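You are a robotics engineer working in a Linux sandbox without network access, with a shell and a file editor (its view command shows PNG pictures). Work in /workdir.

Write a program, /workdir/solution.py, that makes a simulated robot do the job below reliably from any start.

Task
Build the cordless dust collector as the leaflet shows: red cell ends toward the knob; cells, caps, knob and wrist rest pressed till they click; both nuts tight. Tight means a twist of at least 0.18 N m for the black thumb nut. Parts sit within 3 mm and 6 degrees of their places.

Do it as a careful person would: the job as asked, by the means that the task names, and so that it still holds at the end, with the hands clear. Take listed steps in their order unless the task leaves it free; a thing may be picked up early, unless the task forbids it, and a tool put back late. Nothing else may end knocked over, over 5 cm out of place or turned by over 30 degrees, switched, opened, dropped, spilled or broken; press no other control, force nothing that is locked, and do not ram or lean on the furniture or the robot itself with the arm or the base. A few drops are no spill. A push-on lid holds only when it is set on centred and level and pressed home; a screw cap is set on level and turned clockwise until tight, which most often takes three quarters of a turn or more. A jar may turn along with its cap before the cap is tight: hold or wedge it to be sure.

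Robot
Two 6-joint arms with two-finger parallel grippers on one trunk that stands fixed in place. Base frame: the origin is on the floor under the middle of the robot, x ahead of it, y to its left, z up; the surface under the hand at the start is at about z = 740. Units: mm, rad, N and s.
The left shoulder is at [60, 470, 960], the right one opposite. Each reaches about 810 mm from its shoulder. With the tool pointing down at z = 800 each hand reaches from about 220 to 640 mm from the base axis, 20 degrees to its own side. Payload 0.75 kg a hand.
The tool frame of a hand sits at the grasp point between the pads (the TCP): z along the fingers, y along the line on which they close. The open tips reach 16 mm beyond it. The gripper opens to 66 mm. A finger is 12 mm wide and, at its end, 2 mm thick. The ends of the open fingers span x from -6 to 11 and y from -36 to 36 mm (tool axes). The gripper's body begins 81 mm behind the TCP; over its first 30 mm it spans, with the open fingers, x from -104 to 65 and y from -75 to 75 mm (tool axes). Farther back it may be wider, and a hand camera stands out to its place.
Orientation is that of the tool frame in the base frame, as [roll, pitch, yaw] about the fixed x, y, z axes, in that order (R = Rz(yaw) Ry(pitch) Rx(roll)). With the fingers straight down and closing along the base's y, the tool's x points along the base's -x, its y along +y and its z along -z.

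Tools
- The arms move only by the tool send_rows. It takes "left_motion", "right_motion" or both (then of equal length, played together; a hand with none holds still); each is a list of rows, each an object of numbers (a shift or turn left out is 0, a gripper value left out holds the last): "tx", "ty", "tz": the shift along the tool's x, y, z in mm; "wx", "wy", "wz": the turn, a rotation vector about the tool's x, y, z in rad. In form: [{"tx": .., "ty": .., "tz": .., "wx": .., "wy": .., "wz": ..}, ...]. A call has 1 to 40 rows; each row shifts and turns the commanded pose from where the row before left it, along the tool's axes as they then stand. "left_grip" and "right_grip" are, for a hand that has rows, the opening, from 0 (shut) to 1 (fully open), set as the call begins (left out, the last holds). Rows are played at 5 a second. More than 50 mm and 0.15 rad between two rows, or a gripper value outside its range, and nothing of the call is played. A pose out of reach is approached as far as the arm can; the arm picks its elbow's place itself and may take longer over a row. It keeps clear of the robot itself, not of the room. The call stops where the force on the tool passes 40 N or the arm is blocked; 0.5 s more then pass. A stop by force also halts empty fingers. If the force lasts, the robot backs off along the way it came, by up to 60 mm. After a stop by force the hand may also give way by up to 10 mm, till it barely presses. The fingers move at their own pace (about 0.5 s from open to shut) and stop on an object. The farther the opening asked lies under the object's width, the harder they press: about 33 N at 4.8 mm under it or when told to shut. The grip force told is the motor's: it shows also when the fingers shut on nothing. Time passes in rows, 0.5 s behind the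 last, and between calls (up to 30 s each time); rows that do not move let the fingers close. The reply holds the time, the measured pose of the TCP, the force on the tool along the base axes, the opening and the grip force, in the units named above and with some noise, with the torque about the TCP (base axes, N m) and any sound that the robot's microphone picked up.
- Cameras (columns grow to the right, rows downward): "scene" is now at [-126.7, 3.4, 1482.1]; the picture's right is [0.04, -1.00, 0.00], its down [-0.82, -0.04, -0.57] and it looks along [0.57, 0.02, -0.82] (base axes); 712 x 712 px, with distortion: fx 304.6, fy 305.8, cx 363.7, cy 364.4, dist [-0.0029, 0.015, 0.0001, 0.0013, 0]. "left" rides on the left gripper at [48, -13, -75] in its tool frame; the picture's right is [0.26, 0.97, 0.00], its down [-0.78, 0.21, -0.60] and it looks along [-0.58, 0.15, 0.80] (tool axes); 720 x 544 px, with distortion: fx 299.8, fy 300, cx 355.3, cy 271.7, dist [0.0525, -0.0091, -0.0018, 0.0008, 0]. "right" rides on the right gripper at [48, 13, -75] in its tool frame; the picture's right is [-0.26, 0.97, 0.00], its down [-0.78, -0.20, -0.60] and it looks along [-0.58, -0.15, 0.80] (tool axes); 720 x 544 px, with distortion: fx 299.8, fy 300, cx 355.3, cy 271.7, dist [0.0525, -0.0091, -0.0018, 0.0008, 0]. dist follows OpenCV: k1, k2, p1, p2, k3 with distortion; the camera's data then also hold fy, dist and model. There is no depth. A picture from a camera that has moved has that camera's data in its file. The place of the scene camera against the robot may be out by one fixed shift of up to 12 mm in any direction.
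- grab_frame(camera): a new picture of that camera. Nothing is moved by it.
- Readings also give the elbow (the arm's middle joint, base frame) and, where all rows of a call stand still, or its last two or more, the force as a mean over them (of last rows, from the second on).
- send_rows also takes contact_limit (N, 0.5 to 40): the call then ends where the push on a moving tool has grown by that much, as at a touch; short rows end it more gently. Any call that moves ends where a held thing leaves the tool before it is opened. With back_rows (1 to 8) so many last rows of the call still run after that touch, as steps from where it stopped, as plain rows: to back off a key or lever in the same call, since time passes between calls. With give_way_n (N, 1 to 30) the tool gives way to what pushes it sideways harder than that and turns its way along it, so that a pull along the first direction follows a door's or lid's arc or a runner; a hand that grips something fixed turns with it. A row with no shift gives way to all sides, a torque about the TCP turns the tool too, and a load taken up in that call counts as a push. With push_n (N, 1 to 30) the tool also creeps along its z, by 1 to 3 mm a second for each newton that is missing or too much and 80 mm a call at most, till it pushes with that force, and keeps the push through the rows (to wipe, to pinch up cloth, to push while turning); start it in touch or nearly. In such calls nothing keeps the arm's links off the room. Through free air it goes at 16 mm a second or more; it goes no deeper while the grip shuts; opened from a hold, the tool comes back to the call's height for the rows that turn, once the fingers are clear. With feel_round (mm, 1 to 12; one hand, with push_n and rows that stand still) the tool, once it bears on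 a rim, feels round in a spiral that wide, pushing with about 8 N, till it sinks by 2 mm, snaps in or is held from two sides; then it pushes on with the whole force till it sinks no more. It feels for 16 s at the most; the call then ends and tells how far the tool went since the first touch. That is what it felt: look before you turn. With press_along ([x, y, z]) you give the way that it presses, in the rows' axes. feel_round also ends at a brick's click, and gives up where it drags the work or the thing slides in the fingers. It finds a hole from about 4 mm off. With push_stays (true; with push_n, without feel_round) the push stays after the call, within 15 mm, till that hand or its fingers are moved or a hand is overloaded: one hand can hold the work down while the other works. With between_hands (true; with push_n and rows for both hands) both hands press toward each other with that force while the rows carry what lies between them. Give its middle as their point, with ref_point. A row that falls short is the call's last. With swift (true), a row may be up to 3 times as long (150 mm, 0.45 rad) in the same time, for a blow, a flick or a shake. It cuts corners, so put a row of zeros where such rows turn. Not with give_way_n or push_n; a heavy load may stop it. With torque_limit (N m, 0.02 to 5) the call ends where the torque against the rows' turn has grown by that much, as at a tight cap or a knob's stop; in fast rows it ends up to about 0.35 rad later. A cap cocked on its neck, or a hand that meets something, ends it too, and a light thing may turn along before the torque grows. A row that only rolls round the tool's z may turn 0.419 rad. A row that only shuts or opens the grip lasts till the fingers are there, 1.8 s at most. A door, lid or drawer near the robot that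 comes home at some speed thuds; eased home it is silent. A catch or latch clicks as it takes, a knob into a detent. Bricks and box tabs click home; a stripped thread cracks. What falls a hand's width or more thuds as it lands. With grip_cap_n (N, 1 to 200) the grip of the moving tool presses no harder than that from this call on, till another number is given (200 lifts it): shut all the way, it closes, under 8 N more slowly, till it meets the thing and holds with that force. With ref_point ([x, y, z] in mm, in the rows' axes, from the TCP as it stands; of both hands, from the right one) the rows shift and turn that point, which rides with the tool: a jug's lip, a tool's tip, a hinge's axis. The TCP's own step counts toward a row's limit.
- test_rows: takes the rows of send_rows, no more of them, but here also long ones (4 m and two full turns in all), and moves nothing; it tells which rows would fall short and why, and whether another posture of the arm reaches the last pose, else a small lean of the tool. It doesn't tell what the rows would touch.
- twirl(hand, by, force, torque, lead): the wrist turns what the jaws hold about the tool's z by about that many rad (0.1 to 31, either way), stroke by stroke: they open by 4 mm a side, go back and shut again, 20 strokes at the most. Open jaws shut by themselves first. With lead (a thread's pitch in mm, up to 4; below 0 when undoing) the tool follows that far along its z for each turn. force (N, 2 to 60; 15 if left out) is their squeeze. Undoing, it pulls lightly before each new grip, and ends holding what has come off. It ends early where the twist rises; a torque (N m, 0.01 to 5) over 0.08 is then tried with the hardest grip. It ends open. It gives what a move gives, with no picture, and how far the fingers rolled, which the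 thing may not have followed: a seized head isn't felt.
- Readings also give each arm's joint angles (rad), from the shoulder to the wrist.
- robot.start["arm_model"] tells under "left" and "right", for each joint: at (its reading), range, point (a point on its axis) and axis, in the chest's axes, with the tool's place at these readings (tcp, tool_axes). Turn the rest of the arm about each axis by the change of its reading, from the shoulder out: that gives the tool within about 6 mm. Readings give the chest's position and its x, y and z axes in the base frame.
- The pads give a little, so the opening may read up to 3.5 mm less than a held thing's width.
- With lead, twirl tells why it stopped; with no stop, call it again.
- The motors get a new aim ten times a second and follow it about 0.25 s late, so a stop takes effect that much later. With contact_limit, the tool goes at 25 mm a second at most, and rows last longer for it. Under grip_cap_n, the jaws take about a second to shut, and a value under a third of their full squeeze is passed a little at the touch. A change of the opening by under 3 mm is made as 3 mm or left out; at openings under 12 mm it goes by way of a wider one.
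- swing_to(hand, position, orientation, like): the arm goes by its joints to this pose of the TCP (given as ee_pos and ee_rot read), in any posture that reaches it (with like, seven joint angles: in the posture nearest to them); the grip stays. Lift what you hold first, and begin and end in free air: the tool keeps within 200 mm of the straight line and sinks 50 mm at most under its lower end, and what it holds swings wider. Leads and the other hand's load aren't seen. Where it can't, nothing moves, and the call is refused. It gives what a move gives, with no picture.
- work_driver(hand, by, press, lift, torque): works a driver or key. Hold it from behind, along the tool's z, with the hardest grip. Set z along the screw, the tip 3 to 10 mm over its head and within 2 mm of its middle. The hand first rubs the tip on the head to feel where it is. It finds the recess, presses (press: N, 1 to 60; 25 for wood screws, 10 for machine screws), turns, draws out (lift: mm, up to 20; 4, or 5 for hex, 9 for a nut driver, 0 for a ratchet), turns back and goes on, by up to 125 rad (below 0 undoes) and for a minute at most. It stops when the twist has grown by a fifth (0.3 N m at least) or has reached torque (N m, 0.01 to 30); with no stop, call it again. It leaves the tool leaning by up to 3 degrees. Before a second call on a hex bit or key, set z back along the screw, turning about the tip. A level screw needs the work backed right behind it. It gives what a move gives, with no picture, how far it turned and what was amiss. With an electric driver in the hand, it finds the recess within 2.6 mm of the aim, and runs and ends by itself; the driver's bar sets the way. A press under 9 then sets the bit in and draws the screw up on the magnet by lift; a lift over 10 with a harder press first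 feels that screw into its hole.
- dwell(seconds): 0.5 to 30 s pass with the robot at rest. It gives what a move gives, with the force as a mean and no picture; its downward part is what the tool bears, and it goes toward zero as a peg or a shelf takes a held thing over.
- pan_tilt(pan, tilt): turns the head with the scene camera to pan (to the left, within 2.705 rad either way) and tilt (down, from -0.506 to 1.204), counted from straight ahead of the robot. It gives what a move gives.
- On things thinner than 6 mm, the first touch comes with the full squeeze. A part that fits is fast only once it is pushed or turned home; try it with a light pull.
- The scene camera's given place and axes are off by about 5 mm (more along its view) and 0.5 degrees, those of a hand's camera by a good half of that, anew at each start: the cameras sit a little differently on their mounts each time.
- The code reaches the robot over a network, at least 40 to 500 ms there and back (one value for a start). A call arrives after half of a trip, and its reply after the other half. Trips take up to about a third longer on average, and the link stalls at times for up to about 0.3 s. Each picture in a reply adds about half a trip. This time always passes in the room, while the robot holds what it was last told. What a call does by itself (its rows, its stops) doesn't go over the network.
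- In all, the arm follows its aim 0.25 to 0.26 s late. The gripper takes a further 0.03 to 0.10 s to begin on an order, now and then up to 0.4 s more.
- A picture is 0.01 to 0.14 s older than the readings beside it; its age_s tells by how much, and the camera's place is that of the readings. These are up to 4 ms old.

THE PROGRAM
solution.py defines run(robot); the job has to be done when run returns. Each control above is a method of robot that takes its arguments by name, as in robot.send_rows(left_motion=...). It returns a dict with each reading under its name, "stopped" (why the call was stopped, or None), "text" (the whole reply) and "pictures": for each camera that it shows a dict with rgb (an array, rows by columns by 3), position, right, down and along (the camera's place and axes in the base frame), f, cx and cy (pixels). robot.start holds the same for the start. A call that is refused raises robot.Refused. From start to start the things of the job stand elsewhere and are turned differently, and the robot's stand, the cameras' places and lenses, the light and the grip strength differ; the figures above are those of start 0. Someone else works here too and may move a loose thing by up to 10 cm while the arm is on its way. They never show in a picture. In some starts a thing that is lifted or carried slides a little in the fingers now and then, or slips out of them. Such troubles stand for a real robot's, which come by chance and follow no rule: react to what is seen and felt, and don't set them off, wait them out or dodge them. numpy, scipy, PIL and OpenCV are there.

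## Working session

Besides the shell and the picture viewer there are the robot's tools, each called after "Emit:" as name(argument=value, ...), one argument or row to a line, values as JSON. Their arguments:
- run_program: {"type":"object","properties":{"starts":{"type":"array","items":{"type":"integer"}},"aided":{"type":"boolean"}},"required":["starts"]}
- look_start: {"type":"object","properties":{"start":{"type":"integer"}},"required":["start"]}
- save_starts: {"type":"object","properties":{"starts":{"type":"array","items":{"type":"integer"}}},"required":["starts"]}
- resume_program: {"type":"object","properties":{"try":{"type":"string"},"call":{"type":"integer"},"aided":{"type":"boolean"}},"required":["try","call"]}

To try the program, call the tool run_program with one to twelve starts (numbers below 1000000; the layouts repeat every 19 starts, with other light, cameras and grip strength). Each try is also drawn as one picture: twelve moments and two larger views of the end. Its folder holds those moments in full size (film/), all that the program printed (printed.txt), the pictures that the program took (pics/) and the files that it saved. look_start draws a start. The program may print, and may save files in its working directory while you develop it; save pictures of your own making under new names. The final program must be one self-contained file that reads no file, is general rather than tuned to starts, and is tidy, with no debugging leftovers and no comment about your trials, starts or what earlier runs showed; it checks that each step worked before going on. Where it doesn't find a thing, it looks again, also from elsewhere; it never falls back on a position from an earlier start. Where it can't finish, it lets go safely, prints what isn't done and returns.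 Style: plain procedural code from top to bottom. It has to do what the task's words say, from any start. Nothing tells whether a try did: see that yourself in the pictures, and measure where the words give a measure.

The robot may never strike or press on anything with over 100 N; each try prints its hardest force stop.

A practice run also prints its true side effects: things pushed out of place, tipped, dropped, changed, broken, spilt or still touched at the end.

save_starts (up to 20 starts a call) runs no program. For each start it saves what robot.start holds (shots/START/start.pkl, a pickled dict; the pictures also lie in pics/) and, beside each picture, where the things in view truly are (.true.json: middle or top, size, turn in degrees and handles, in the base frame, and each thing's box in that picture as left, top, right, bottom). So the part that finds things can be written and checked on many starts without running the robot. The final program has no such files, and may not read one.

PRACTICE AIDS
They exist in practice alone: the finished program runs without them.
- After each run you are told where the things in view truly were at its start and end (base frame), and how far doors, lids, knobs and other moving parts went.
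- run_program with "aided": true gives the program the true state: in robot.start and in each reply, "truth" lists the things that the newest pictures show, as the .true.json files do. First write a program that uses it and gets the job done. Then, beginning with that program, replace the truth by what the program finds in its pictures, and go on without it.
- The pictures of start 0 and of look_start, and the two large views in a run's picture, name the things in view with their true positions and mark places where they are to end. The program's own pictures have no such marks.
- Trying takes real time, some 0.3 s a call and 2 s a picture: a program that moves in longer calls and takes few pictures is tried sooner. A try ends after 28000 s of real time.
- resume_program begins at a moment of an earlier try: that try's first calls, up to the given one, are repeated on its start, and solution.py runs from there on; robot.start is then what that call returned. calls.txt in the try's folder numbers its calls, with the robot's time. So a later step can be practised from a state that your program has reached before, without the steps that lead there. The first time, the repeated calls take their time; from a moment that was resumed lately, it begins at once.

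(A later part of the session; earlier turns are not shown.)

```bash
cd /workdir; cat dev/mk.sh dev/build.py dev/log.py dev/state.py dev/trace.py dev/main.py dev/ed.py dev/tt.sh dev/off.py dev/t41.py; ls runs | tail -30
```

```text
cd /workdir; python3 dev/build.py dev/log.py dev/state.py dev/trace.py "$@" dev/main.py; python3 -m py_compile solution.py && echo built
import glob,sys,base64,zlib
def core(): return '\n\n\n'.join(open(f).read().strip() for f in sorted(glob.glob('/workdir/src/?_*.py')))+'\n'
if __name__=='__main__':
    s=core()
    for f in sys.argv[1:]:
        if f.endswith('.pkl'): s+='\nSTATE='+repr(base64.b64encode(zlib.compress(open(f,'rb').read())))
        else: s+='\n'+open(f).read()
    open('/workdir/solution.py','w').write(s.rstrip()+'\n')
import pickle as _pk, time as _tm, copy as _cp
np.set_printoptions(suppress=True,linewidth=170,precision=2)
LOG=[];CALLS=[]
import builtins as _bi
_TR=open('trace.txt','w')
def tr(*a,**k): _bi.print(*a,file=_TR,flush=True,**k)
def print(*a): tr('##',_SPY[0].n,*a);_bi.print(_SPY[0].n,*a)
_SPY=[]
class Spy:
    def __init__(s,r): s.r=r;s.start=r.start;s.Refused=r.Refused;s.n=0;s.last=r.start;s.truth=r.start.get('truth');_SPY.append(s)
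    def __getattr__(s,k):
        f=getattr(s.r,k)
        def g(**a):
            s.n+=1;r=f(**a)
            if r.get('truth'): s.truth=r['truth']
            if 'clock' in r: s.last=r
            CALLS.append(dict(n=s.n,name=k,args={a_:b for a_,b in a.items() if not a_.endswith('motion')},reply={a_:b for a_,b in r.items() if a_!='pictures'}))
            if k!='send_rows' and (r.get('stopped') or 'heard' in r.get('text','')): tr('  STOP',s.n,k,r.get('stopped'),[l for l in r['text'].split('\n') if 'heard' in l])
            return r
        return g
_look=look
def look(robot,camera):
    v=_look(robot,camera)
    LOG.append(dict(n=robot.n,cam=camera,misses=_cp.deepcopy(room['misses']),view={k:x for k,x in v.items() if k not in('smooth','rgb','mask')},arms=_cp.deepcopy(arms),things=_cp.deepcopy(things),truth=robot.truth,fits=[]))
    return v
_fit=fit
def fit(view,thing,pose,*a,**k):
    r=_fit(view,thing,pose,*a,**k)
    if LOG: LOG[-1]['fits'].append(dict(i=[j for j,t in enumerate(things) if t is thing],kind=thing['kind'],prior=pose,**r))
    return r
def dump(**k): _pk.dump(dict(log=LOG,calls=CALLS,plays=PLAYS,room=room,**k),open('log.pkl','wb'))
_play=play
PLAYS=[]
def play(robot,hand,aims,opening=None,**o):
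    q0=arms[hand]['q'].copy();r=_play(robot,hand,aims,opening,**o)
    PLAYS.append(dict(n=robot.n,hand=hand,q0=q0,aims=[joints_for(hand,a) for a in aims],q=arms[hand]['q'].copy(),force=arms[hand]['force'],stopped=r['stopped'],trim=arms[hand]['trim'],clock=r['clock'],text=r['text']))
    return r
import base64 as _b64, zlib as _zl
def checkpoint(robot,name):
    _pk.dump(dict(n=robot.n,arms=arms,things=things,room=room,extra=EXTRA),open(f'cp_{name}.pkl','wb'))
EXTRA={}
def resume(robot):
    d=_pk.loads(_zl.decompress(_b64.b64decode(STATE)));arms.update(d['arms']);things[:]=d['things'];room.update(d['room']);room.setdefault('misses',[]);EXTRA.update(d['extra']);robot.n=d['n'];remerge();[a.setdefault('clicked',False) for a in arms.values()]
def err(hand,goal):
    t=tool(hand);return np.r_[t[:3,3]-goal[:3,3],np.degrees(Rotation.from_matrix(t[:3,:3]@goal[:3,:3].T).as_rotvec())]
def remerge():
    SHAPES['base']=base_shape()
    if not every('base'): return
    b=every('base')[0];parts=b.pop('parts',[])
    for k,s in parts: build_in(dict(kind=k),s)
def _f(a): return '['+' '.join(f'{x:.1f}' for x in np.ravel(a))+']'
def _d(a,b): return _f(vector_of(inv(a)@b)*[1,1,1,57.3,57.3,57.3])
GOAL={}
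def _wrap(name,after,before=None):
    f=globals()[name]
    def g(*a,**k):
        c=before(*a,**k) if before else None
        r=f(*a,**k);after(r,c,*a,**k);return r
    globals()[name]=g
def _best(): F=LOG[-1]['fits'];return max([f for f in F if f['kind']==F[-1]['kind']],key=share_of)
def _lastfit(): f=_best();return f"{f['share']:.2f}/{f['count']}"
def _nm(r,c,kind): tr(f"PLAN {kind} cost {r['cost']:.1f}",*([r['hand'],'lean',round(np.degrees(np.arccos(-r['up'][2,2]))),_f(r['thing']['pose'][:2,3]),'->','stop' if r['stop'] is not None else '',_f(r['seat'][:2,3]),'call',_SPY[0].n,'t',_SPY[0].last['clock']] if 'hand' in r else []))
_wrap('next_move',_nm)
_wrap('best_drag',lambda r,c,*a:tr('DRAG?',np.round(r[0],1),r[1],r[2],np.degrees(r[3]).round(1)))
_wrap('drag_base',lambda r,c,robot,m,sh,t:tr(' dragged',_f((every('base')[0]['pose']@at(*SHAFTS[m])-c@at(*SHAFTS[m]))[:2,3]),np.degrees(wrap(yaw_of(every('base')[0]['pose'])-yaw_of(c))).round(1)),lambda *a:every('base')[0]['pose'])
_wrap('notice',lambda r,c,v,t,reach:reach>12 and (not r or _best()['share']<.75 or apart(c,t['pose'])>8) and tr(' notice',t['kind'],r,_lastfit(),_f(t['pose'][:3,3]-c[:3,3])),lambda v,t,reach:t['pose'])
_wrap('grasp',lambda r,c,robot,h,k,p:(abs(err(h,p)[:3]).max()>1.5 or k not in ('rotor','cap')) and tr(' grasp',robot.n,_f(err(h,p)),arms[h]['opening']))
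def _big(a,b,t,r): v=abs(vector_of(inv(a)@b));return v[:3].max()>t or v[3:].max()>np.radians(r)
def _sh(r,c,v,h):
    if _best()['share']<.65 or _big(c,arms[h]['hold'],2,2): tr('  held',_lastfit(),_d(c,arms[h]['hold']))
_wrap('see_held',_sh,lambda v,h:arms[h]['hold'])
def _nb(r,c,v,reach=0):
    if _best()['share']<.6 or _big(c,every('base')[0]['pose'],2,.7): tr('  base',_lastfit(),_d(c,every('base')[0]['pose']))
_wrap('notice_base',_nb,lambda v,reach=0:every('base')[0]['pose'])
def _aa(r,c,robot,h,seat): GOAL[h]=r;e=err(h,r);e[2]<4 and tr('  at',_f(e))
_wrap('aim_at',_aa)
_wrap('push',lambda r,c,robot,h,g,f,**k:tr(f'  push {f}',robot.n,_f(c),'->',_f(err(h,GOAL.get(h,g))[:3]),'F',_f(arms[h]['force'])),lambda robot,h,g,f,**k:err(h,GOAL.get(h,g))[:3])
_KEYS=('stops so far','clock','left_','right_','left j','right j','chest','head')
def _pl(r,c,robot,h,*a,**k):
    t=[l for l in r['text'].split('\n') if l.strip() and not l.startswith(_KEYS)]
    if t: tr('  TEXT',robot.n,' | '.join(t).replace('; the commanded pose is now the measured one','').replace('it sank and bears again, or is held from two sides','sank').replace('tool went since the first touch','').replace('stopped in row','row')[:330])
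_wrap('play',_pl)
_wrap('sway',lambda r,c,robot,h,g,t:tr(f'  sway {t}',robot.n,_f(c),'->',_f(err(h,GOAL.get(h,g))),'F',_f(arms[h]['force'])),lambda robot,h,g,t:err(h,GOAL.get(h,g))[:3])
_wrap('off_seat',lambda r,c,robot,h,t,seat:tr('  off_seat',robot.n,t['kind'],round(r,1),_lastfit(),_d(every('base')[0]['pose']@seat,LOG[-1]['fits'][-1]['pose']),'clicked' if arms[h]['clicked'] else ''))
_wrap('poke',lambda r,c,robot,h,t:tr('  poked',robot.n,arms[h]['clicked']))
_wrap('longest_stroke',lambda r,c,p:tr('STROKE',r[0],round(np.degrees(np.arccos(-r[1][0][2,2]))),len(r[1])*.07))
def _fo(r,c,robot,h,poses,gently):
    n=[t for t in every('nut') if t.get('threaded')][0];b=every('base')[0]['pose']
    tq=[round(k['reply'][h+'_ft_torque'][2],2) for k in CALLS if k['n']>c[1]]
    tr('  stroke',robot.n,f"h {(inv(b@n['seat'])@n['pose'])[2,3]:.1f}",_lastfit(),f"turned {(.3-yaw_of(tool(h)@inv(c[0])))%(2*PI)-.3:.2f}",r,'tq',*tq,'moved',_f((tool(h)@at(z=13.3)-c[0]@at(z=13.3))[:3,3]),'base',_f(np.r_[b[:2,3],np.degrees(yaw_of(b))]))
_wrap('turn_nut',_fo,lambda robot,h,*a,**k:(tool(h),robot.n))
_wrap('find_missing',lambda r,c,v,kinds:len(things)>c and tr('FOUND',v['hand'],*[t['kind']+_f(t['pose'][:3,3]) for t in things[c:]]),lambda v,k:len(things))
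_wrap('learn_arms',lambda r,c,*a:tr('CALIB',len(r),_f(np.sqrt((r**2).mean(0)))))
_wrap('trace_base',lambda r,c,v:tr('TRACED',_d(c,every('base')[0]['pose'])),lambda v:every('base')[0]['pose'])
import traceback as _tb
_run,_persist,_get_ready,_arrange=run,persist,get_ready,arrange
def persist(robot,step,*a):
    r=_persist(robot,step,*a);checkpoint(robot,robot.n);tr('CP',robot.n,step.__name__,*a[:1]);return r
def get_ready(robot):
    if 'STATE' in globals(): resume(robot)
    else: _get_ready(robot)
def arrange(robot,kinds,later):
    if not EXTRA.get(kinds): _arrange(robot,kinds,later)
    EXTRA[kinds]=True
def run(robot):
    robot=Spy(robot);t0=_tm.process_time()
    try: _run(robot)
    except Exception: print('CRASH',_tb.format_exc()[-900:])
    finally: dump();tr('cpu',_tm.process_time()-t0)
def sub(p,a,b):
    s=open(p).read();assert s.count(a)>=1,(p,a);open(p,'w').write(s.replace(a,b))
def cut(p,a,b,new):
    s=open(p).read();i=s.index(a);j=s.index(b,i) if b else len(s);open(p,'w').write(s[:i]+new+s[j:])
import glob
A,B,C,D,E,F,G,H,I,J=[glob.glob(f'/workdir/src/{c}_*.py')[0] for c in 'abcdefghij']
# tt.sh RUN PATTERN LINES
awk "/$2/{p=1} p" /workdir/runs/$1/trace.txt | sed -E 's/( \| )?stops so far: [0-9]+, the hardest at [0-9]+ N//' | grep -vE '^  TEXT [0-9]+ *$' | cut -c1-200 | head -${3:-60}
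import sys,pickle,time,json,glob;sys.path.insert(0,'/workdir/dev')
import build
from mont import mont
exec(compile(build.core(),'core','exec'))
np.set_printoptions(suppress=True,linewidth=170,precision=2)
def newarms():
    for h in HANDS: arms[h]=dict(offset=np.zeros(6),shift=np.zeros(3),mount=MOUNT[h],trim=np.zeros(6))
def overlay(view,thing,pose,sc=1,mask=True,im=None):
    e=outline(view,thing,pose,gap=3)
    if im is None:
        im=cv2.resize(view['rgb'],None,fx=sc,fy=sc,interpolation=cv2.INTER_CUBIC)
        if mask:
            c,_=cv2.findContours(cv2.resize(view['mask'],None,fx=sc,fy=sc),cv2.RETR_LIST,cv2.CHAIN_APPROX_NONE);cv2.drawContours(im,c,-1,(255,255,0),1)
    if len(e['spots']):
        o,c=find_edges(view,e,2)
        for u,k in zip(e['spots'],c&(abs(o)<1.2)): cv2.circle(im,tuple(np.round((u+.5)*sc-.5).astype(int)),1 if sc>1 else 0,(0,255,0) if k else (255,0,255),-1)
    return im
def load(run):
    p=glob.glob(f'/workdir/runs/{run}*/log.pkl')[0];d=pickle.load(open(p,'rb'));room.update(d['room'])
    fs=sorted(glob.glob(p[:-7]+'pics/*.png'),key=lambda f:int(f.split('/')[-1].split('_')[0]))[-len(d['log']):]
    for l,f in zip(d['log'],fs): l['file']=f;assert l['cam'] in f.split('/')[-1]
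    return d
def look_at(d,n): return [l for l in d['log'] if l['n']<=n][-1]
def restore(l):
    v=dict(l['view']);v['rgb']=np.ascontiguousarray(cv2.imread(l['file'])[...,::-1]);v['smooth']=cv2.GaussianBlur(v['rgb'].astype(np.float32),(0,0),0.6)
    arms.clear();arms.update(pickle.loads(pickle.dumps(l['arms'])));things[:]=pickle.loads(pickle.dumps(l['things']));room['misses']=l['misses'];remerge()
    v['mask']=finger_mask(v,arms[v['hand']]['mount'],arms[v['hand']]['opening']) if v['hand'] else np.zeros(v['rgb'].shape[:2],np.uint8)
    for a in arms.values():
        if a['holding'] is not None: a['holding']=min(every(a['holding']['kind']),key=lambda t:apart(t['pose'],a['holding']['pose']))
    return v
def remerge():
    SHAPES['base']=base_shape()
    if not every('base'): return
    for k,s in every('base')[0].pop('parts',[]): build_in(dict(kind=k),s)
from off import *
d=load(sys.argv[1]);ims=[]
for n in map(int,sys.argv[2].split(',')):
    l=look_at(d,n);v=restore(l);im=None
    for k in sys.argv[3].split(','):
        F=[f for f in l['fits'] if f['kind']==k]
        if F:
            f=F[0];t=min(every(k),key=lambda t:apart(t['pose'],f['pose']));t['pose']=f['pose'];im=overlay(v,t,f['pose'],1,mask=False,im=im)
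    if im is None: im=v['rgb'].copy()
    cv2.putText(im,str(l['n']),(5,25),0,.8,(255,0,0),2);ims.append(im)
h=max(i.shape[0] for i in ims);w=max(i.shape[1] for i in ims);ims=[np.pad(i,((0,h-i.shape[0]),(0,w-i.shape[1]),(0,0))) for i in ims]
c=2 if len(ims) in(2,4) else 3
while len(ims)%c and len(ims)>1: ims.append(ims[0]*0)
cv2.imwrite('/workdir/v.png',np.vstack([np.hstack(ims[i:i+c]) for i in range(0,len(ims),c)])[...,::-1])
021_start0
022_start0
023_start0
024_start0
025_start0
026_start0
027_start0
028_start0
029_start0
030_start0
031_start0
032_start0
033_start0
034_start39
034_start42
034_start45
034_start49
035_start40
035_start41
035_start43
035_start44
035_start45
035_start46
035_start47
035_start48
035_start49
035_start50
035_start51
035_start55
036_start46
```

```bash
cd /workdir; for r in runs/035_*; do echo "== $r"; grep -E '^##' $r/trace.txt | cut -c1-150 | head -14; done; cat runs/035_start40/printed.txt | tail -5; ls runs/035_start40 | head -50
```

```text
== runs/035_start40
## 860 The dust collector is built.
== runs/035_start41
## 207 Trying again: the cell slipped out.
## 528 Trying again: the grille does not go in.
## 664 Trying again: the grille does not go in.
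## 786 Trying again: the grille does not go in.
## 912 Trying again: the grille does not go in.
## 1035 Trying again: the grille does not go in.
## 1156 Trying again: the grille does not go in.
## 1277 Trying again: the grille does not go in.
## 1391 Trying again: the grille does not go in.
## 1391 Gave up: the grille does not go in. Not fitted: grille, nut.
== runs/035_start43
## 201 Trying again: the fingers did not get down beside the cell.
## 262 Trying again: the fingers did not get down beside the cell.
## 273 Trying again: the fingers did not get down beside the cell.
## 284 Trying again: the fingers did not get down beside the cell.
## 295 Trying again: the fingers did not get down beside the cell.
## 354 Trying again: the rest is not where it was.
## 402 Trying again: the rest is not home.
## 517 Trying again: the grille slipped out.
## 523 Trying again: the grille is not where it was.
## 529 Trying again: the grille is not where it was.
## 535 Trying again: the grille is not where it was.
## 541 Trying again: the grille is not where it was.
## 547 Trying again: the grille is not where it was.
## 553 Trying again: the grille is not where it was.
== runs/035_start44
## 557 Trying again: the housing does not go in.
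## 573 Trying again: the housing is not where it was.
## 962 The dust collector is built.
== runs/035_start45
## 662 The dust collector is built.
== runs/035_start46
## 223 Trying again: the cell needs another grip.
## 387 Trying again: the knob is not home.
## 391 Trying again: the knob is not where it was.
## 398 Trying again: the knob is not where it was.
## 404 Trying again: the knob is not where it was.
## 412 Trying again: the knob is not where it was.
## 420 Trying again: the knob is not where it was.
## 428 Trying again: the knob is not where it was.
## 436 Trying again: the knob is not where it was.
## 436 Gave up: the knob is not where it was. Not fitted: knob, rest, housing, filter, grille, nut.
== runs/035_start47
## 330 Trying again: the rest is not where it was.
## 549 Trying again: the base is not where it was.
## 939 The dust collector is built.
== runs/035_start48
## 99 Trying again: the rotor needs another grip.
## 104 Trying again: the rotor is not where it was.
## 110 Trying again: the rotor needs another grip.
## 247 Trying again: the cell slipped out.
## 936 The dust collector is built.
== runs/035_start49
## 262 Trying again: the fingers did not get down beside the cell.
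## 303 Trying again: the fingers did not shut on the cell.
## 314 Trying again: the fingers did not get down beside the cell.
## 325 Trying again: the fingers did not get down beside the cell.
## 335 Trying again: the fingers did not get down beside the cell.
## 346 Trying again: the fingers did not get down beside the cell.
## 355 Trying again: the fingers did not shut on the cell.
## 364 Trying again: the fingers did not shut on the cell.
## 374 Trying again: the fingers did not get down beside the cell.
## 374 Gave up: the fingers did not get down beside the cell. Not fitted: cell, knob, rest, housing, filter, grille, nut.
== runs/035_start50
## 673 The dust collector is built.
== runs/035_start51
## 68 Trying again: the rotor needs another grip.
## 746 The dust collector is built.
== runs/035_start55
## 348 Trying again: the rest is not home.
## 396 Trying again: the rest is not home.
## 520 Trying again: the rest does not go in.
## 521 Trying again: a pose is out of reach.
## 522 Trying again: a pose is out of reach.
## 523 Trying again: a pose is out of reach.
## 524 Trying again: a pose is out of reach.
## 525 Trying again: a pose is out of reach.
## 525 Gave up: a pose is out of reach. Not fitted: rest, housing, filter, grille, nut.
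## 526 CRASH Traceback (most recent call last):
860 The dust collector is built.
calls.txt
cp_117.pkl
cp_143.pkl
cp_169.pkl
cp_194.pkl
cp_235.pkl
cp_269.pkl
cp_28.pkl
cp_293.pkl
cp_319.pkl
cp_346.pkl
cp_359.pkl
cp_390.pkl
cp_40.pkl
cp_419.pkl
cp_444.pkl
cp_67.pkl
cp_736.pkl
cp_860.pkl
cp_92.pkl
film
film.png
log.pkl
pics
printed.txt
solution.py
trace.txt
```

```bash
cd /workdir; bash dev/tt.sh 035_start40 CALIB 260
```

```text
CALIB 10 [0.3 0.7 0.4 1.1 0.9 0.5]
FOUND None tray[442.0 360.0 740.0] tray[428.0 -268.0 740.0] housing[538.0 372.0 744.0] rest[314.0 -264.0 744.0] filter[422.0 358.0 752.0]
FOUND None grille[318.0 352.0 752.0] rotor[548.0 -352.0 744.0] rotor[546.0 -266.0 744.0] rotor[508.0 -92.0 740.0] cell[402.0 -176.0 756.0] cell[404.0 -266.0 756.0] cell[404.0 -354.0 756.0] cap[472.0 -
CP 28 get_ready
DRAG? 149.5 2 (-30-70j) 5.0
 grasp 34 [2.3 -1.2 0.9 0.0 -0.2 0.4] 25.2
  base 0.96/372 [13.2 3.3 -0.1 -0.1 -0.0 0.9]
 dragged [-28.9 -71.1] 5.9
DRAG? -0.0 2 0j 0.0
CP 40 arrange ('rotor', 'cap', 'cell', 'knob', 'rest')
PLAN rotor cost 1.1 right lean 21 [548.0 -352.0] ->  [-86.0 40.0] call 40 t 91.2
 grasp 48 [0.1 0.0 -2.2 0.0 0.5 -0.2] 24.1
  push 5 60 [-0.6 -0.0 24.8] -> [-2.8 -3.6 16.4] F [0.3 0.5 3.9]
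  push 4 63 [-0.6 -0.1 1.3] -> [-0.5 -0.5 -0.2] F [5.2 5.7 7.9]
  off_seat 67 rotor 0.4 0.80/81 [0.2 -0.2 -0.1 0.1 -0.6 0.0] 
CP 67 install rotor
PLAN rotor cost 0.2 right lean 8 [508.0 -92.0] ->  [-18.0 40.0] call 67 t 131.2
 notice rotor True 0.85/145 [9.4 4.8 -0.6]
 grasp 73 [3.8 0.1 0.7 -0.1 -0.5 -0.3] 24.1
  push 5 85 [-0.6 0.3 23.6] -> [-1.6 -0.2 19.3] F [2.2 2.2 2.3]
  push 4 88 [-1.1 0.2 0.4] -> [-1.3 -0.1 -0.6] F [-6.1 -5.3 5.2]
  off_seat 92 rotor 0.4 0.90/90 [-0.0 -0.3 0.2 0.5 -0.1 0.1] 
CP 92 install rotor
PLAN rotor cost 0.0 right lean 0 [548.4 -261.7] ->  [50.0 40.0] call 92 t 158.4
 grasp 99 [0.2 -0.3 -2.7 -0.0 -0.2 0.3] 24.1
  push 5 109 [-0.8 -0.1 22.8] -> [-1.4 -0.4 20.3] F [1.1 3.1 3.4]
  push 4 113 [-1.0 0.6 -0.3] -> [-0.8 0.1 -0.3] F [-2.1 -1.6 8.8]
  off_seat 117 rotor 0.7 0.85/90 [-0.4 -0.0 0.4 0.4 -0.4 -0.2] 
CP 117 install rotor
PLAN cap cost 1.0 right lean 15 [474.0 -200.0] ->  [-86.0 40.0] call 117 t 187.4
 grasp 126 [-1.5 -0.5 -1.8 -0.1 0.4 0.2] 17.0
  push 5 138 [-0.5 -0.6 5.4] -> [-1.8 -1.1 0.7] F [4.2 6.2 5.8]
  TEXT 139 heard: snap
  push 10 139 [-1.8 -1.1 0.7] -> [-1.7 -0.5 -0.4] F [-3.4 -1.7 12.4]
  off_seat 143 cap 1.3 1.00/28 [-1.0 -0.4 1.2 0.3 0.0 0.1] clicked
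CP 143 install cap
PLAN cap cost 0.2 right lean 8 [474.2 -239.5] ->  [-18.0 40.0] call 143 t 217.2
  push 5 163 [-1.2 0.0 5.5] -> [-2.0 -0.8 1.1] F [5.1 7.4 7.7]
  TEXT 165 heard: snap
  push 10 165 [-1.5 0.1 1.2] -> [-1.8 -0.0 -0.1] F [3.3 5.6 13.0]
  off_seat 169 cap 1.8 1.00/26 [-0.9 -0.5 1.7 0.2 0.2 -0.2] clicked
CP 169 install cap
PLAN cap cost 0.3 right lean 8 [473.3 -154.4] ->  [50.0 40.0] call 169 t 246.6
  push 5 187 [-0.4 0.9 6.9] -> [-1.9 -0.4 1.7] F [1.7 3.1 6.4]
  push 10 189 [-1.4 0.3 1.5] -> [-1.2 0.3 1.2] F [0.2 3.1 16.8]
  TEXT 190 heard: snap
  push 18 190 [-1.2 0.3 1.2] -> [-1.6 0.0 0.6] F [0.8 2.9 20.3]
  off_seat 194 cap 1.3 1.00/26 [-0.2 -0.9 1.2 -0.1 0.1 0.2] clicked
CP 194 install cap
PLAN cell cost 4.7 right lean 8 [403.3 -174.4] -> stop [-92.0 -54.0] call 194 t 275.7
 grasp 200 [0.1 0.0 -0.6 -0.2 0.3 0.3] 16.6
PLAN cell cost 1.4 left lean 1 [377.2 34.8] ->  [-92.0 -54.0] call 210 t 299.6
 grasp 219 [1.0 0.8 -0.2 -0.1 -0.3 -0.2] 16.6
  push 5 229 [0.4 -1.0 7.2] -> [0.6 0.9 4.3] F [7.3 -5.6 7.8]
  TEXT 231 heard: snap
  push 10 231 [0.7 0.9 4.3] -> [0.5 1.1 -0.3] F [7.1 -4.4 11.5]
  off_seat 235 cell 2.2 0.95/73 [-0.8 -0.2 -1.0 0.0 2.1 0.3] clicked
CP 235 install cell
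PLAN cell cost 2.2 right lean 27 [404.0 -354.0] ->  [-18.0 -54.0] call 235 t 335.0
 grasp 245 [2.4 0.2 -0.4 -0.1 -0.5 -0.3] 16.6
  push 5 258 [0.6 0.6 8.0] -> [0.5 -0.1 6.1] F [6.3 6.0 5.8]
  TEXT 259 the right : [0.1, -0.1, -4.1] | heard: snap | row 3 (right hand): sank
  at [-0.2 -0.6 2.3 0.7 0.1 -0.4]
  off_seat 266 cell 2.7 0.96/69 [0.3 0.1 1.9 -0.1 1.3 -1.1] clicked
  off_seat 269 cell 1.7 0.88/42 [-1.7 -0.2 -1.2 0.2 0.5 -1.1] clicked
CP 269 install cell
PLAN cell cost 0.5 right lean 6 [401.4 -261.2] ->  [56.0 -54.0] call 269 t 390.9
 grasp 274 [0.4 0.5 -0.5 0.1 0.2 0.2] 16.6
  push 5 286 [-0.7 0.5 6.9] -> [-0.6 -0.1 5.8] F [-1.6 -4.6 6.4]
  TEXT 287 the right : [0.0, 0.2, -4.8] | heard: snap | row 3 (right hand): sank
  at [-0.4 -0.2 0.7 0.4 -1.4 0.4]
  off_seat 293 cell 1.8 0.96/70 [-0.4 0.4 -0.4 -0.2 2.5 0.1] clicked
CP 293 install cell
PLAN knob cost 2.6 right lean 8 [426.0 -415.3] ->  [126.0 -54.0] call 293 t 421.4
 grasp 301 [-1.5 0.6 -1.5 0.1 0.3 0.3] 22.6
  push 5 313 [0.0 -0.4 9.8] -> [-1.2 0.4 4.1] F [0.4 3.3 3.0]
  TEXT 315 heard: snap
  push 10 315 [-1.4 0.7 0.9] -> [-1.1 0.7 -0.3] F [-0.8 2.5 15.8]
  off_seat 319 knob 0.3 1.00/31 [0.1 0.0 0.2 0.3 0.2 -0.2] clicked
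CP 319 install knob
PLAN rest cost 2.3 right lean 27 [316.7 -263.2] ->  [-18.0 -54.0] call 319 t 454.9
 grasp 326 [1.8 -0.5 1.2 0.1 -0.2 0.2] 55.5
  push 5 338 [-0.4 0.9 14.7] -> [-1.5 -0.5 8.0] F [3.9 3.5 2.7]
  push 10 341 [-1.2 0.6 1.2] -> [-1.3 -0.2 -0.2] F [-0.7 -4.3 10.8]
  TEXT 342 heard: snap
  push 18 342 [-1.3 -0.2 -0.2] -> [-1.2 -0.2 -1.6] F [9.0 10.2 17.3]
  off_seat 346 rest 1.4 0.89/120 [0.5 -0.7 -0.7 -0.9 -0.1 -0.3] clicked
CP 346 install rest
DRAG? 6.8 2 (-30+60j) -12.6
  base 0.83/340 [2.3 -0.2 -1.3 0.1 -0.2 -0.1]
 grasp 353 [2.2 0.9 1.5 0.0 -0.3 0.1] 24.1
  base 0.86/302 [-3.6 2.2 0.6 -0.1 0.1 -4.1]
 dragged [-27.3 59.7] -16.8
DRAG? 1.7 0 -60j -11.4
CP 359 arrange ('housing', 'filter', 'grille', 'nut')
PLAN housing cost 0.1 left lean 0 [538.0 372.0] ->  [-18.0 40.0] call 359 t 508.3
 notice housing True 0.79/133 [0.0 -8.9 -0.8]
 grasp 366 [-0.8 -1.2 -0.1 -0.0 0.3 0.0] 3.3
  push 5 378 [-0.4 1.1 84.5] -> [-0.4 0.7 79.0] F [0.7 0.8 0.9]
  push 4 386 [0.8 -0.4 0.3] -> [-0.1 0.0 -0.4] F [1.3 -2.1 6.9]
  off_seat 390 housing 0.7 0.95/156 [0.1 0.7 -0.3 0.0 -0.1 0.1] 
CP 390 install housing
PLAN filter cost 0.1 left lean 0 [422.0 358.0] ->  [-18.0 40.0] call 390 t 557.6
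 grasp 399 [-0.1 1.9 -0.3 0.3 0.2 0.6] 4.8
  push 5 411 [1.2 -1.3 26.6] -> [1.1 -1.2 26.5] F [3.7 -4.1 9.9]
  TEXT 412 the left : [-2.6, 3.1, -26.1] | row 3 (left hand): sank
  held 0.99/66 [-0.8 -0.0 0.0 -0.0 2.1 -0.0]
  at [-1.4 0.3 0.7 0.1 -0.1 0.2]
  push 4 414 [-1.4 0.3 0.7] -> [-0.8 0.6 0.5] F [5.6 -7.2 11.4]
  off_seat 419 filter 1.0 0.99/107 [1.0 -0.1 0.9 0.1 0.0 0.2] 
CP 419 install filter
PLAN grille cost 0.1 left lean 0 [318.0 352.0] ->  [-18.0 40.0] call 419 t 595.0
 grasp 426 [0.5 -1.4 -0.0 -0.0 -0.0 -0.4] 7.4
  held 0.59/161 [0.4 -0.4 0.3 0.1 -0.0 -0.0]
  push 5 438 [0.3 -2.1 15.4] -> [-0.3 1.8 5.5] F [5.1 -4.5 2.2]
  push 4 440 [0.8 0.4 0.2] -> [0.7 0.5 0.2] F [2.5 -3.0 7.8]
  off_seat 444 grille 1.1 0.88/286 [0.2 1.1 0.6 -0.2 0.1 0.2] 
CP 444 install grille
PLAN nut cost 2.0 right lean 28 [473.9 -325.0] ->  [-130.5 40.0] call 444 t 627.9
 grasp 453 [-0.1 0.8 -0.3 -0.1 0.3 -0.1] 24.4
  push 5 465 [2.5 0.9 13.0] -> [2.3 0.8 13.0] F [8.3 7.8 11.7]
  TEXT 466 the right : [2.7, 3.0, -0.4]
  push 5 476 [0.9 1.8 13.4] -> [0.9 1.9 13.4] F [2.0 2.4 9.6]
  TEXT 477 the right : [-4.3, -4.7, -6.4] | row 3 (right hand): sank
  push 4 480 [-2.7 -1.0 6.4] -> [-2.5 -0.9 6.3] F [-1.8 -1.2 14.3]
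STROKE left 21 1.6800000000000002
 grasp 492 [0.3 -0.0 -0.7 -0.4 -0.3 0.3] 24.4
  stroke 493 h 5.8 0.76/39 turned 1.56 False tq 0.21 moved [-0.5 0.3 0.1] base [383.8 65.7 174.3]
 grasp 502 [-1.5 0.2 -3.2 0.2 0.3 -0.1] 24.1
  stroke 503 h 5.7 0.85/44 turned 1.54 False tq 0.14 moved [1.8 2.4 -0.2] base [383.6 65.9 174.4]
 grasp 514 [-0.6 0.5 -0.4 0.1 0.3 -0.2] 24.1
  stroke 515 h 5.5 0.83/43 turned 1.54 False tq 0.13 moved [0.6 1.0 -0.2] base [383.9 65.6 174.6]
 grasp 524 [-1.9 1.9 -8.1 0.4 0.2 -0.0] 24.1
  stroke 525 h 4.7 0.73/38 turned 1.54 False tq 0.08 moved [2.0 2.2 -0.4] base [384.3 66.3 175.0]
  base 0.95/73 [0.4 -2.1 -0.9 0.3 -0.0 0.1]
 grasp 533 [0.0 0.2 -0.3 0.1 0.2 0.2] 24.1
  stroke 534 h 5.0 0.79/41 turned 1.55 False tq 0.17 moved [0.2 0.4 -0.2] base [384.1 68.4 175.1]
 grasp 544 [0.8 -0.2 -1.4 -0.2 -0.3 0.2] 24.1
  stroke 545 h 5.0 0.74/37 turned 1.55 False tq 0.16 moved [-1.4 1.8 -0.7] base [384.2 68.7 175.2]
 grasp 553 [1.1 -0.5 -0.8 0.1 -0.1 0.3] 24.4
  stroke 554 h 4.6 0.69/35 turned 1.55 False tq 0.14 moved [-0.8 -0.7 -0.5] base [383.1 70.0 175.7]
 grasp 563 [0.0 1.1 -2.0 0.1 0.1 -0.1] 24.1
  stroke 564 h 4.3 0.71/36 turned 1.54 False tq 0.08 moved [0.6 2.2 -0.5] base [382.8 69.8 175.7]
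 grasp 572 [0.4 -0.0 -0.6 0.1 0.4 0.2] 24.1
  stroke 573 h 4.2 0.78/38 turned 1.56 False tq 0.15 moved [-0.3 0.0 -0.6] base [383.0 71.3 176.3]
 grasp 581 [-0.3 0.6 -3.0 0.2 0.4 0.3] 24.1
  stroke 582 h 3.8 0.81/42 turned 1.55 False tq 0.12 moved [0.6 0.6 -0.5] base [382.9 71.5 176.3]
 grasp 591 [0.7 -0.1 0.6 -0.2 -0.4 0.0] 24.1
  stroke 592 h 3.8 0.79/42 turned 1.55 False tq 0.22 moved [-0.7 -0.3 -0.4] base [383.1 72.0 176.5]
 grasp 603 [-0.2 0.2 -1.9 -0.4 0.0 0.0] 24.1
  stroke 604 h 3.3 0.73/37 turned 1.55 False tq 0.16 moved [0.5 0.9 -0.3] base [382.9 72.1 176.5]
 grasp 613 [0.5 -0.5 -0.1 -0.1 0.0 0.4] 24.1
  stroke 614 h 3.3 0.78/40 turned 1.55 False tq 0.12 moved [-0.5 0.2 -0.4] base [382.9 72.4 176.6]
 grasp 623 [0.3 0.3 -0.8 0.1 0.5 0.0] 24.1
  stroke 624 h 3.0 0.71/37 turned 1.54 False tq 0.1 moved [0.2 0.3 -0.5] base [382.7 72.4 176.6]
 grasp 632 [1.3 0.2 1.7 -0.1 -0.2 0.5] 24.1
  stroke 633 h 2.9 0.76/39 turned 1.56 False tq 0.15 moved [-0.2 -0.5 -0.6] base [382.1 72.9 176.9]
 grasp 641 [-0.4 -0.6 0.9 -0.3 0.3 0.0] 24.1
  stroke 642 h 2.5 0.75/40 turned 1.61 False tq 0.16 moved [0.7 0.8 -0.6] base [382.9 73.2 176.9]
 grasp 650 [0.8 0.3 -1.7 -0.0 0.0 0.2] 24.4
  stroke 651 h 2.3 0.77/41 turned 1.62 False tq 0.18 moved [-0.7 -0.5 -0.4] base [383.1 73.0 176.9]
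 grasp 659 [-0.7 1.4 0.3 0.3 0.1 0.1] 24.4
  stroke 660 h 2.0 0.89/47 turned 1.62 False tq 0.12 moved [1.2 0.9 -0.5] base [383.1 73.1 177.1]
 grasp 670 [2.4 -0.0 0.9 -0.2 -0.4 0.0] 24.4
  stroke 671 h 1.4 0.87/46 turned 1.62 False tq 0.09 moved [-2.5 -2.1 -0.7] base [383.2 74.4 177.6]
 grasp 682 [0.7 -0.1 0.0 0.0 -0.2 0.3] 24.4
  stroke 683 h 0.8 0.87/46 turned 1.63 False tq 0.19 moved [-1.0 -0.6 -0.2] base [383.1 73.9 178.0]
 grasp 691 [0.9 1.0 -1.1 0.2 0.3 0.3] 24.4
  stroke 692 h 1.2 0.85/45 turned 1.62 False tq 0.12 moved [-0.4 -0.0 -0.2] base [382.9 74.9 177.7]
 grasp 700 [0.4 0.0 -2.1 -0.0 0.3 0.2] 24.4
  stroke 701 h 0.9 0.83/44 turned 1.62 False tq 0.15 moved [0.0 0.9 -0.5] base [382.7 76.1 178.0]
 grasp 709 [0.1 -0.6 0.8 -0.1 -0.1 -0.0] 24.4
  stroke 710 h 0.8 0.81/43 turned 1.62 False tq 0.15 moved [0.2 1.0 -0.3] base [382.8 76.8 178.2]
 grasp 720 [1.0 -0.9 1.3 -0.1 -0.1 0.2] 24.4
  TEXT 721 row 23 (left hand): the torque grew by the amount asked
  stroke 721 h 0.5 0.83/44 turned 1.62 True tq -0.03 moved [-0.7 0.6 -0.6] base [382.6 76.8 178.3]
 grasp 730 [-0.1 -0.6 -2.3 -0.0 0.3 0.2] 24.1
  stroke 734 h 0.5 0.85/46 turned 0.27 True tq 0.42 0.38 0.48 0.51 moved [-2.3 0.8 -0.1] base [383.0 76.8 178.1]
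CP 736 install nut
PLAN nut cost 0.0 right lean 0 [474.8 -282.4] ->  [94.5 40.0] call 736 t 1100.0
 grasp 745 [-1.4 -0.0 0.0 -0.2 0.2 -0.2] 24.4
  push 5 754 [0.2 0.6 12.0] -> [0.2 -0.5 11.9] F [-4.8 -8.5 7.6]
  TEXT 755 the right : [-1.4, 0.8, -6.9] | row 3 (right hand): sank
  push 4 758 [-1.3 0.2 5.1] -> [-1.1 0.3 5.0] F [-6.2 -9.1 12.7]
STROKE left 0 5.74
 grasp 768 [0.6 0.9 0.3 0.2 0.1 0.0] 24.8
  stroke 770 h 5.6 0.70/37 turned 5.59 False tq 0.09 0.11 moved [0.5 0.0 -2.4] base [382.3 76.3 178.5]
 grasp 780 [1.0 -2.2 -1.1 -0.2 -0.0 0.2] 24.1
  stroke 782 h 4.8 0.72/38 turned 5.59 False tq 0.13 0.09 moved [1.1 2.9 -1.1] base [382.0 76.4 178.3]
 grasp 793 [0.3 0.3 -0.1 0.1 0.0 0.3] 24.8
  stroke 795 h 4.1 0.73/38 turned 5.60 False tq 0.12 0.12 moved [0.8 0.1 -1.0] base [381.3 77.6 178.0]
 grasp 804 [0.3 -0.6 -0.2 -0.1 -0.0 0.4] 24.4
  stroke 806 h 3.2 0.68/36 turned 5.60 False tq 0.08 0.09 moved [1.2 0.4 -1.2] base [381.2 77.6 177.9]
 grasp 815 [1.0 0.1 0.1 0.1 -0.2 -0.1] 24.1
  stroke 818 h 2.3 0.68/36 turned 5.66 False tq 0.12 0.07 0.11 moved [0.2 0.0 -1.0] base [380.9 78.2 178.0]
 grasp 828 [0.7 0.1 -0.1 -0.0 -0.0 -0.3] 24.4
  stroke 831 h 1.6 0.70/38 turned 5.66 False tq 0.19 0.1 0.06 moved [0.5 0.4 -1.1] base [381.5 77.2 177.9]
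 grasp 842 [0.2 -0.1 1.3 -0.0 -0.1 0.0] 24.4
  TEXT 844 row 39 (left hand): the held thing left the tool
  stroke 844 h 0.7 0.66/35 turned 5.47 True tq 0.11 -0.01 moved [9.1 -0.2 0.1] base [381.0 77.2 177.9]
  base 0.57/118 [4.9 -3.6 0.4 0.1 0.0 -2.3]
 grasp 855 [-0.0 1.6 -0.5 -0.1 -0.3 -0.2] 24.4
  stroke 858 h -0.3 0.69/35 turned 0.19 True tq 0.28 0.49 0.59 moved [0.1 -0.4 -0.3] base [376.3 80.9 175.6]
CP 860 install nut
## 860 The dust collector is built.
cpu 26.324304462
```

```bash
cd /workdir; grep -h -i 'reach' runs/03[45]_*/trace.txt | grep TEXT | cut -c1-420 | head -20; echo; cat runs/03[45]_*/trace.txt | grep TEXT | sed -E 's/TEXT [0-9]+//; s/-?[0-9]+(\.[0-9]+)?/N/g; s/left|right/H/g' | sort | uniq -c | sort -rn | cut -c1-260 | head -30
```

```text
  TEXT 375 right hand out of reach, approached as far as the arm can: row 2 (row 2: the arm would meet the robot's body; short by 7.0 mm and 0.017 rad)
  TEXT 376 right hand out of reach, approached as far as the arm can: row 2 (row 2: the arm would meet the robot's body; short by 5.0 mm and 0.017 rad)
  TEXT 377 right hand out of reach, approached as far as the arm can: row 3 (row 3: the arm would meet the robot's body; short by 18.0 mm and 0.052 rad)
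  TEXT 378 right hand out of reach, approached as far as the arm can: row 3 (row 3: the arm would meet the robot's body; short by 14.0 mm and 0.035 rad)
  TEXT 491 right hand out of reach, approached as far as the arm can: row 1 (row 1: joint 2 at its end (1 is at the shoulder); short by 5.0 mm and 0.017 rad)
  TEXT 495 right hand out of reach, approached as far as the arm can: row 3 (row 3: joint 2 at its end (1 is at the shoulder); short by 0.0 mm and 0.0 rad) | the right : [0.5, 0.0, -2.8]
  TEXT 497 right hand out of reach, approached as far as the arm can: row 3 (row 3: joint 2 at its end (1 is at the shoulder); short by 4.0 mm and 0.035 rad)
  TEXT 501 right hand out of reach, approached as far as the arm can: row 1 (row 1: joint 2 at its end (1 is at the shoulder); short by 5.0 mm and 0.017 rad)
  TEXT 505 right hand out of reach, approached as far as the arm can: row 1 (row 1: joint 2 at its end (1 is at the shoulder); short by 7.0 mm and 0.017 rad)
  TEXT 506 right hand out of reach, approached as far as the arm can: row 3 (row 3: joint 2 at its end (1 is at the shoulder); short by 0.0 mm and 0.0 rad) | the right : [-1.4, -0.3, -0.1]
  TEXT 512 right hand out of reach, approached as far as the arm can: row 1 (row 1: joint 2 at its end (1 is at the shoulder); short by 4.0 mm and 0.017 rad)
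  TEXT 515 right hand out of reach, approached as far as the arm can: row 3 (row 3: joint 2 at its end (1 is at the shoulder); short by 4.0 mm and 0.0 rad)
  TEXT 517 right hand out of reach, approached as far as the arm can: row 3 (row 3: joint 2 at its end (1 is at the shoulder); short by 0.0 mm and 0.0 rad) | the right : [-1.8, -0.4, -0.1]

    206    stops so far: N, the hardest at N N
     84    heard: snap
     54    the H : [N, N, N] | row N (H hand): sank
     31    the H : [N, N, N] | heard: snap | row N (H hand): sank
     21    row N (H hand): the torque grew by the amount asked
     17    the H : [N, N, N]
      6    H hand out of reach, approached as far as the arm can: row N (row N: joint N at its end (N is at the shoulder); short by N mm and N rad)
      4    H hand out of reach, approached as far as the arm can: row N (row N: the arm would meet the robot's body; short by N mm and N rad)
      3    heard: snap | stops so far: N, the hardest at N N
      3    H hand out of reach, approached as far as the arm can: row N (row N: joint N at its end (N is at the shoulder); short by N mm and N rad) | the H : [N, N, N]
      2    stops so far: N, the hardest at N N | row N (H hand): the force on the tool passed its limit at N N (the readings are from after the stop)
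      2    row N (H hand): the held thing H the tool
      1    heard: thud
```

```bash
cd /workdir; bash dev/tt.sh 035_start46 'PLAN knob' 30; bash dev/tt.sh 035_start48 'PLAN rotor' 40; bash dev/tt.sh 035_start51 'PLAN rotor' 20
```

```text
PLAN knob cost 0.7 right lean 15 [494.0 -326.0] ->  [126.0 -54.0] call 351 t 516.7
 grasp 359 [-0.1 -1.5 -0.4 -0.2 0.2 0.2] 23.1
  push 5 371 [0.3 2.6 11.4] -> [-0.2 1.7 9.5] F [-1.6 -5.2 8.8]
  TEXT 372 the right : [-1.4, -5.1, -9.0] | row 3 (right hand): sank
  at [0.0 -0.3 1.2 -0.1 0.8 0.0]
  TEXT 375 right hand out of reach, approached as far as the arm can: row 2 (row 2: the arm would meet the robot's body; short by 7.0 mm and 0.017 rad)
  push 10 375 [-0.9 -0.4 1.0] -> [-0.9 -0.4 0.8] F [1.1 1.3 8.6]
  TEXT 376 right hand out of reach, approached as far as the arm can: row 2 (row 2: the arm would meet the robot's body; short by 5.0 mm and 0.017 rad)
  push 18 376 [-0.9 -0.4 0.8] -> [-0.9 -0.4 0.8] F [2.5 4.5 8.6]
  TEXT 377 right hand out of reach, approached as far as the arm can: row 3 (row 3: the arm would meet the robot's body; short by 18.0 mm and 0.052 rad)
  push 26 377 [-0.9 -0.4 0.8] -> [-1.1 -0.5 0.8] F [-1.3 -7.7 9.7]
  TEXT 378 right hand out of reach, approached as far as the arm can: row 3 (row 3: the arm would meet the robot's body; short by 14.0 mm and 0.035 rad)
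  push 32 378 [-1.1 -0.5 0.8] -> [-1.6 -1.2 0.9] F [-2.6 -9.5 8.3]
  TEXT 380 heard: thud
  base 0.90/217 [-0.7 -4.3 -0.1 -0.1 0.1 -0.6]
  off_seat 383 knob inf 0.00/0 [0.0 0.0 0.0 0.0 0.0 0.0] 
  off_seat 385 knob inf 0.00/0 [0.0 0.0 0.0 0.0 -0.0 0.0] 
  off_seat 387 knob inf 0.00/0 [0.0 0.0 0.0 0.0 -0.0 -0.0] 
## 387 Trying again: the knob is not home.
PLAN knob cost 0.1 left lean 0 [253.5 111.0] ->  [126.0 -54.0] call 389 t 575.6
 notice knob False 0.00/0 [0.0 0.0 0.0]
## 391 Trying again: the knob is not where it was.
FOUND None knob[500.0 328.0 744.0]
PLAN knob cost 23.4 left lean 15 [500.0 328.0] ->  [126.0 -54.0] call 395 t 590.2
 notice knob False 0.40/8 [0.0 0.0 0.0]
## 398 Trying again: the knob is not where it was.
FOUND None knob[492.0 338.0 744.0]
PLAN knob cost 23.3 left lean 8 [492.0 338.0] ->  [126.0 -54.0] call 402 t 606.6
 notice knob False 0.00/0 [0.0 0.0 0.0]
## 404 Trying again: the knob is not where it was.
PLAN rotor cost 1.1 right lean 21 [650.0 -304.0] ->  [50.0 40.0] call 42 t 90.9
 notice rotor True 0.80/132 [7.2 5.6 0.7]
 grasp 50 [-1.5 0.6 -2.7 0.1 0.1 0.1] 24.8
  push 5 62 [1.6 1.5 25.0] -> [0.9 0.5 24.9] F [-3.2 -2.5 8.1]
  TEXT 63 the right : [-4.9, -4.1, -25.1] | row 3 (right hand): sank
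  base 0.71/192 [-2.7 -2.2 -0.6 -0.1 -0.2 -0.1]
  at [-0.2 -0.3 0.6 0.1 -0.8 -0.0]
  push 4 65 [-0.2 -0.3 0.6] -> [-1.5 -0.3 0.2] F [-4.2 -2.2 9.5]
  off_seat 70 rotor 0.6 0.85/97 [-0.0 0.5 0.4 -0.1 -0.5 5.5] 
CP 70 install rotor
PLAN rotor cost 0.2 right lean 8 [650.0 -448.0] ->  [-86.0 40.0] call 70 t 133.1
 notice rotor True 0.89/154 [6.4 7.6 0.1]
 grasp 77 [-0.9 -0.3 -3.2 -0.2 0.1 0.3] 24.8
  push 5 89 [0.8 -0.5 25.1] -> [-2.0 -1.2 18.9] F [2.8 3.7 4.4]
  push 4 92 [-1.9 -1.2 -0.1] -> [-1.5 -0.7 -0.2] F [2.4 2.4 7.2]
  off_seat 96 rotor 0.8 0.90/94 [-0.4 0.1 0.7 0.3 0.1 1.1] 
CP 96 install rotor
PLAN rotor cost 2.8 right lean 32 [748.0 -386.0] ->  [-18.0 40.0] call 96 t 162.7
 notice rotor True 0.68/115 [6.5 6.6 0.9]
## 99 Trying again: the rotor needs another grip.
PLAN rotor cost 3.4 right lean 37 [754.5 -379.4] ->  [-18.0 40.0] call 102 t 175.5
 notice rotor False 0.00/0 [0.0 0.0 0.0]
## 104 Trying again: the rotor is not where it was.
FOUND None rotor[734.0 -480.0 740.0]
PLAN rotor cost 1.9 right lean 27 [734.0 -480.0] ->  [-18.0 40.0] call 108 t 188.6
 notice rotor True 0.76/121 [13.8 7.6 0.7]
## 110 Trying again: the rotor needs another grip.
PLAN rotor cost 2.6 right lean 32 [747.8 -472.4] ->  [-18.0 40.0] call 113 t 201.8
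 notice rotor True 0.71/126 [0.1 0.1 0.1]
  held 0.58/86 [-0.3 0.3 -1.1 0.1 -0.1 -0.0]
  held 0.62/71 [0.2 -0.0 -0.1 -0.3 0.2 0.4]
  held 0.64/75 [0.1 0.1 -0.1 -0.1 -0.2 0.2]
  push 5 130 [2.2 -0.3 24.6] -> [1.8 -0.6 24.6] F [-1.0 -0.7 7.5]
  TEXT 131 the right : [-5.3, -1.7, -7.0] | row 3 (right hand): sank
  held 0.44/55 [5.4 1.0 0.2 4.0 -15.2 -0.7]
  push 4 135 [-0.4 0.3 -1.2] -> [-0.8 -0.3 -1.4] F [-3.0 -3.4 6.6]
  off_seat 140 rotor inf 0.47/48 [0.3 -0.2 0.5 -0.8 0.1 -4.2] 
  off_seat 143 rotor 3.3 0.60/52 [-0.2 0.6 2.7 0.4 1.1 -6.4] 
  off_seat 145 rotor 1.2 0.76/55 [0.1 -0.1 1.1 0.1 0.2 -8.3] 
CP 145 install rotor
PLAN rotor cost 2.6 right lean 0 [538.0 -300.0] -> stop [-86.0 40.0] call 42 t 91.3
PLAN rotor cost 0.1 left lean 1 [360.0 -8.3] ->  [-86.0 40.0] call 64 t 126.3
## 68 Trying again: the rotor needs another grip.
PLAN rotor cost 1.2 left lean 6 [355.8 -9.8] ->  [-86.0 40.0] call 71 t 147.4
  push 5 91 [0.4 -0.7 24.2] -> [-0.3 0.6 21.2] F [4.0 -3.5 3.8]
  push 4 94 [0.5 -0.0 0.7] -> [0.4 -0.3 0.5] F [2.8 -2.1 9.4]
  off_seat 98 rotor 0.4 0.84/86 [0.2 -0.4 0.2 0.1 -0.4 -0.5] 
CP 98 install rotor
PLAN rotor cost 1.8 right lean 27 [638.0 -254.0] ->  [-18.0 40.0] call 98 t 181.2
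  held 0.63/95 [-0.4 -0.1 -0.7 -0.0 0.2 0.1]
  push 5 121 [-0.1 1.2 24.1] -> [-0.4 -1.2 18.4] F [2.8 5.4 4.4]
  push 4 124 [0.2 -0.6 0.1] -> [0.0 -1.1 -0.6] F [0.2 -1.0 4.5]
  off_seat 128 rotor 0.9 0.80/87 [-0.7 -0.5 0.4 0.2 -0.0 -0.1] 
CP 128 install rotor
PLAN rotor cost 0.6 right lean 15 [560.0 -108.0] ->  [50.0 40.0] call 128 t 219.5
 grasp 137 [1.8 0.6 2.1 0.1 -0.1 -0.2] 24.5
  push 5 149 [0.8 0.5 23.3] -> [1.0 -2.0 18.0] F [4.4 7.3 6.1]
  push 4 153 [0.4 -0.3 0.6] -> [0.6 -0.4 0.4] F [-3.1 -1.6 5.0]
  off_seat 157 rotor 0.6 0.79/81 [0.6 -0.1 0.2 0.3 -0.1 5.1] 
CP 157 install rotor
```

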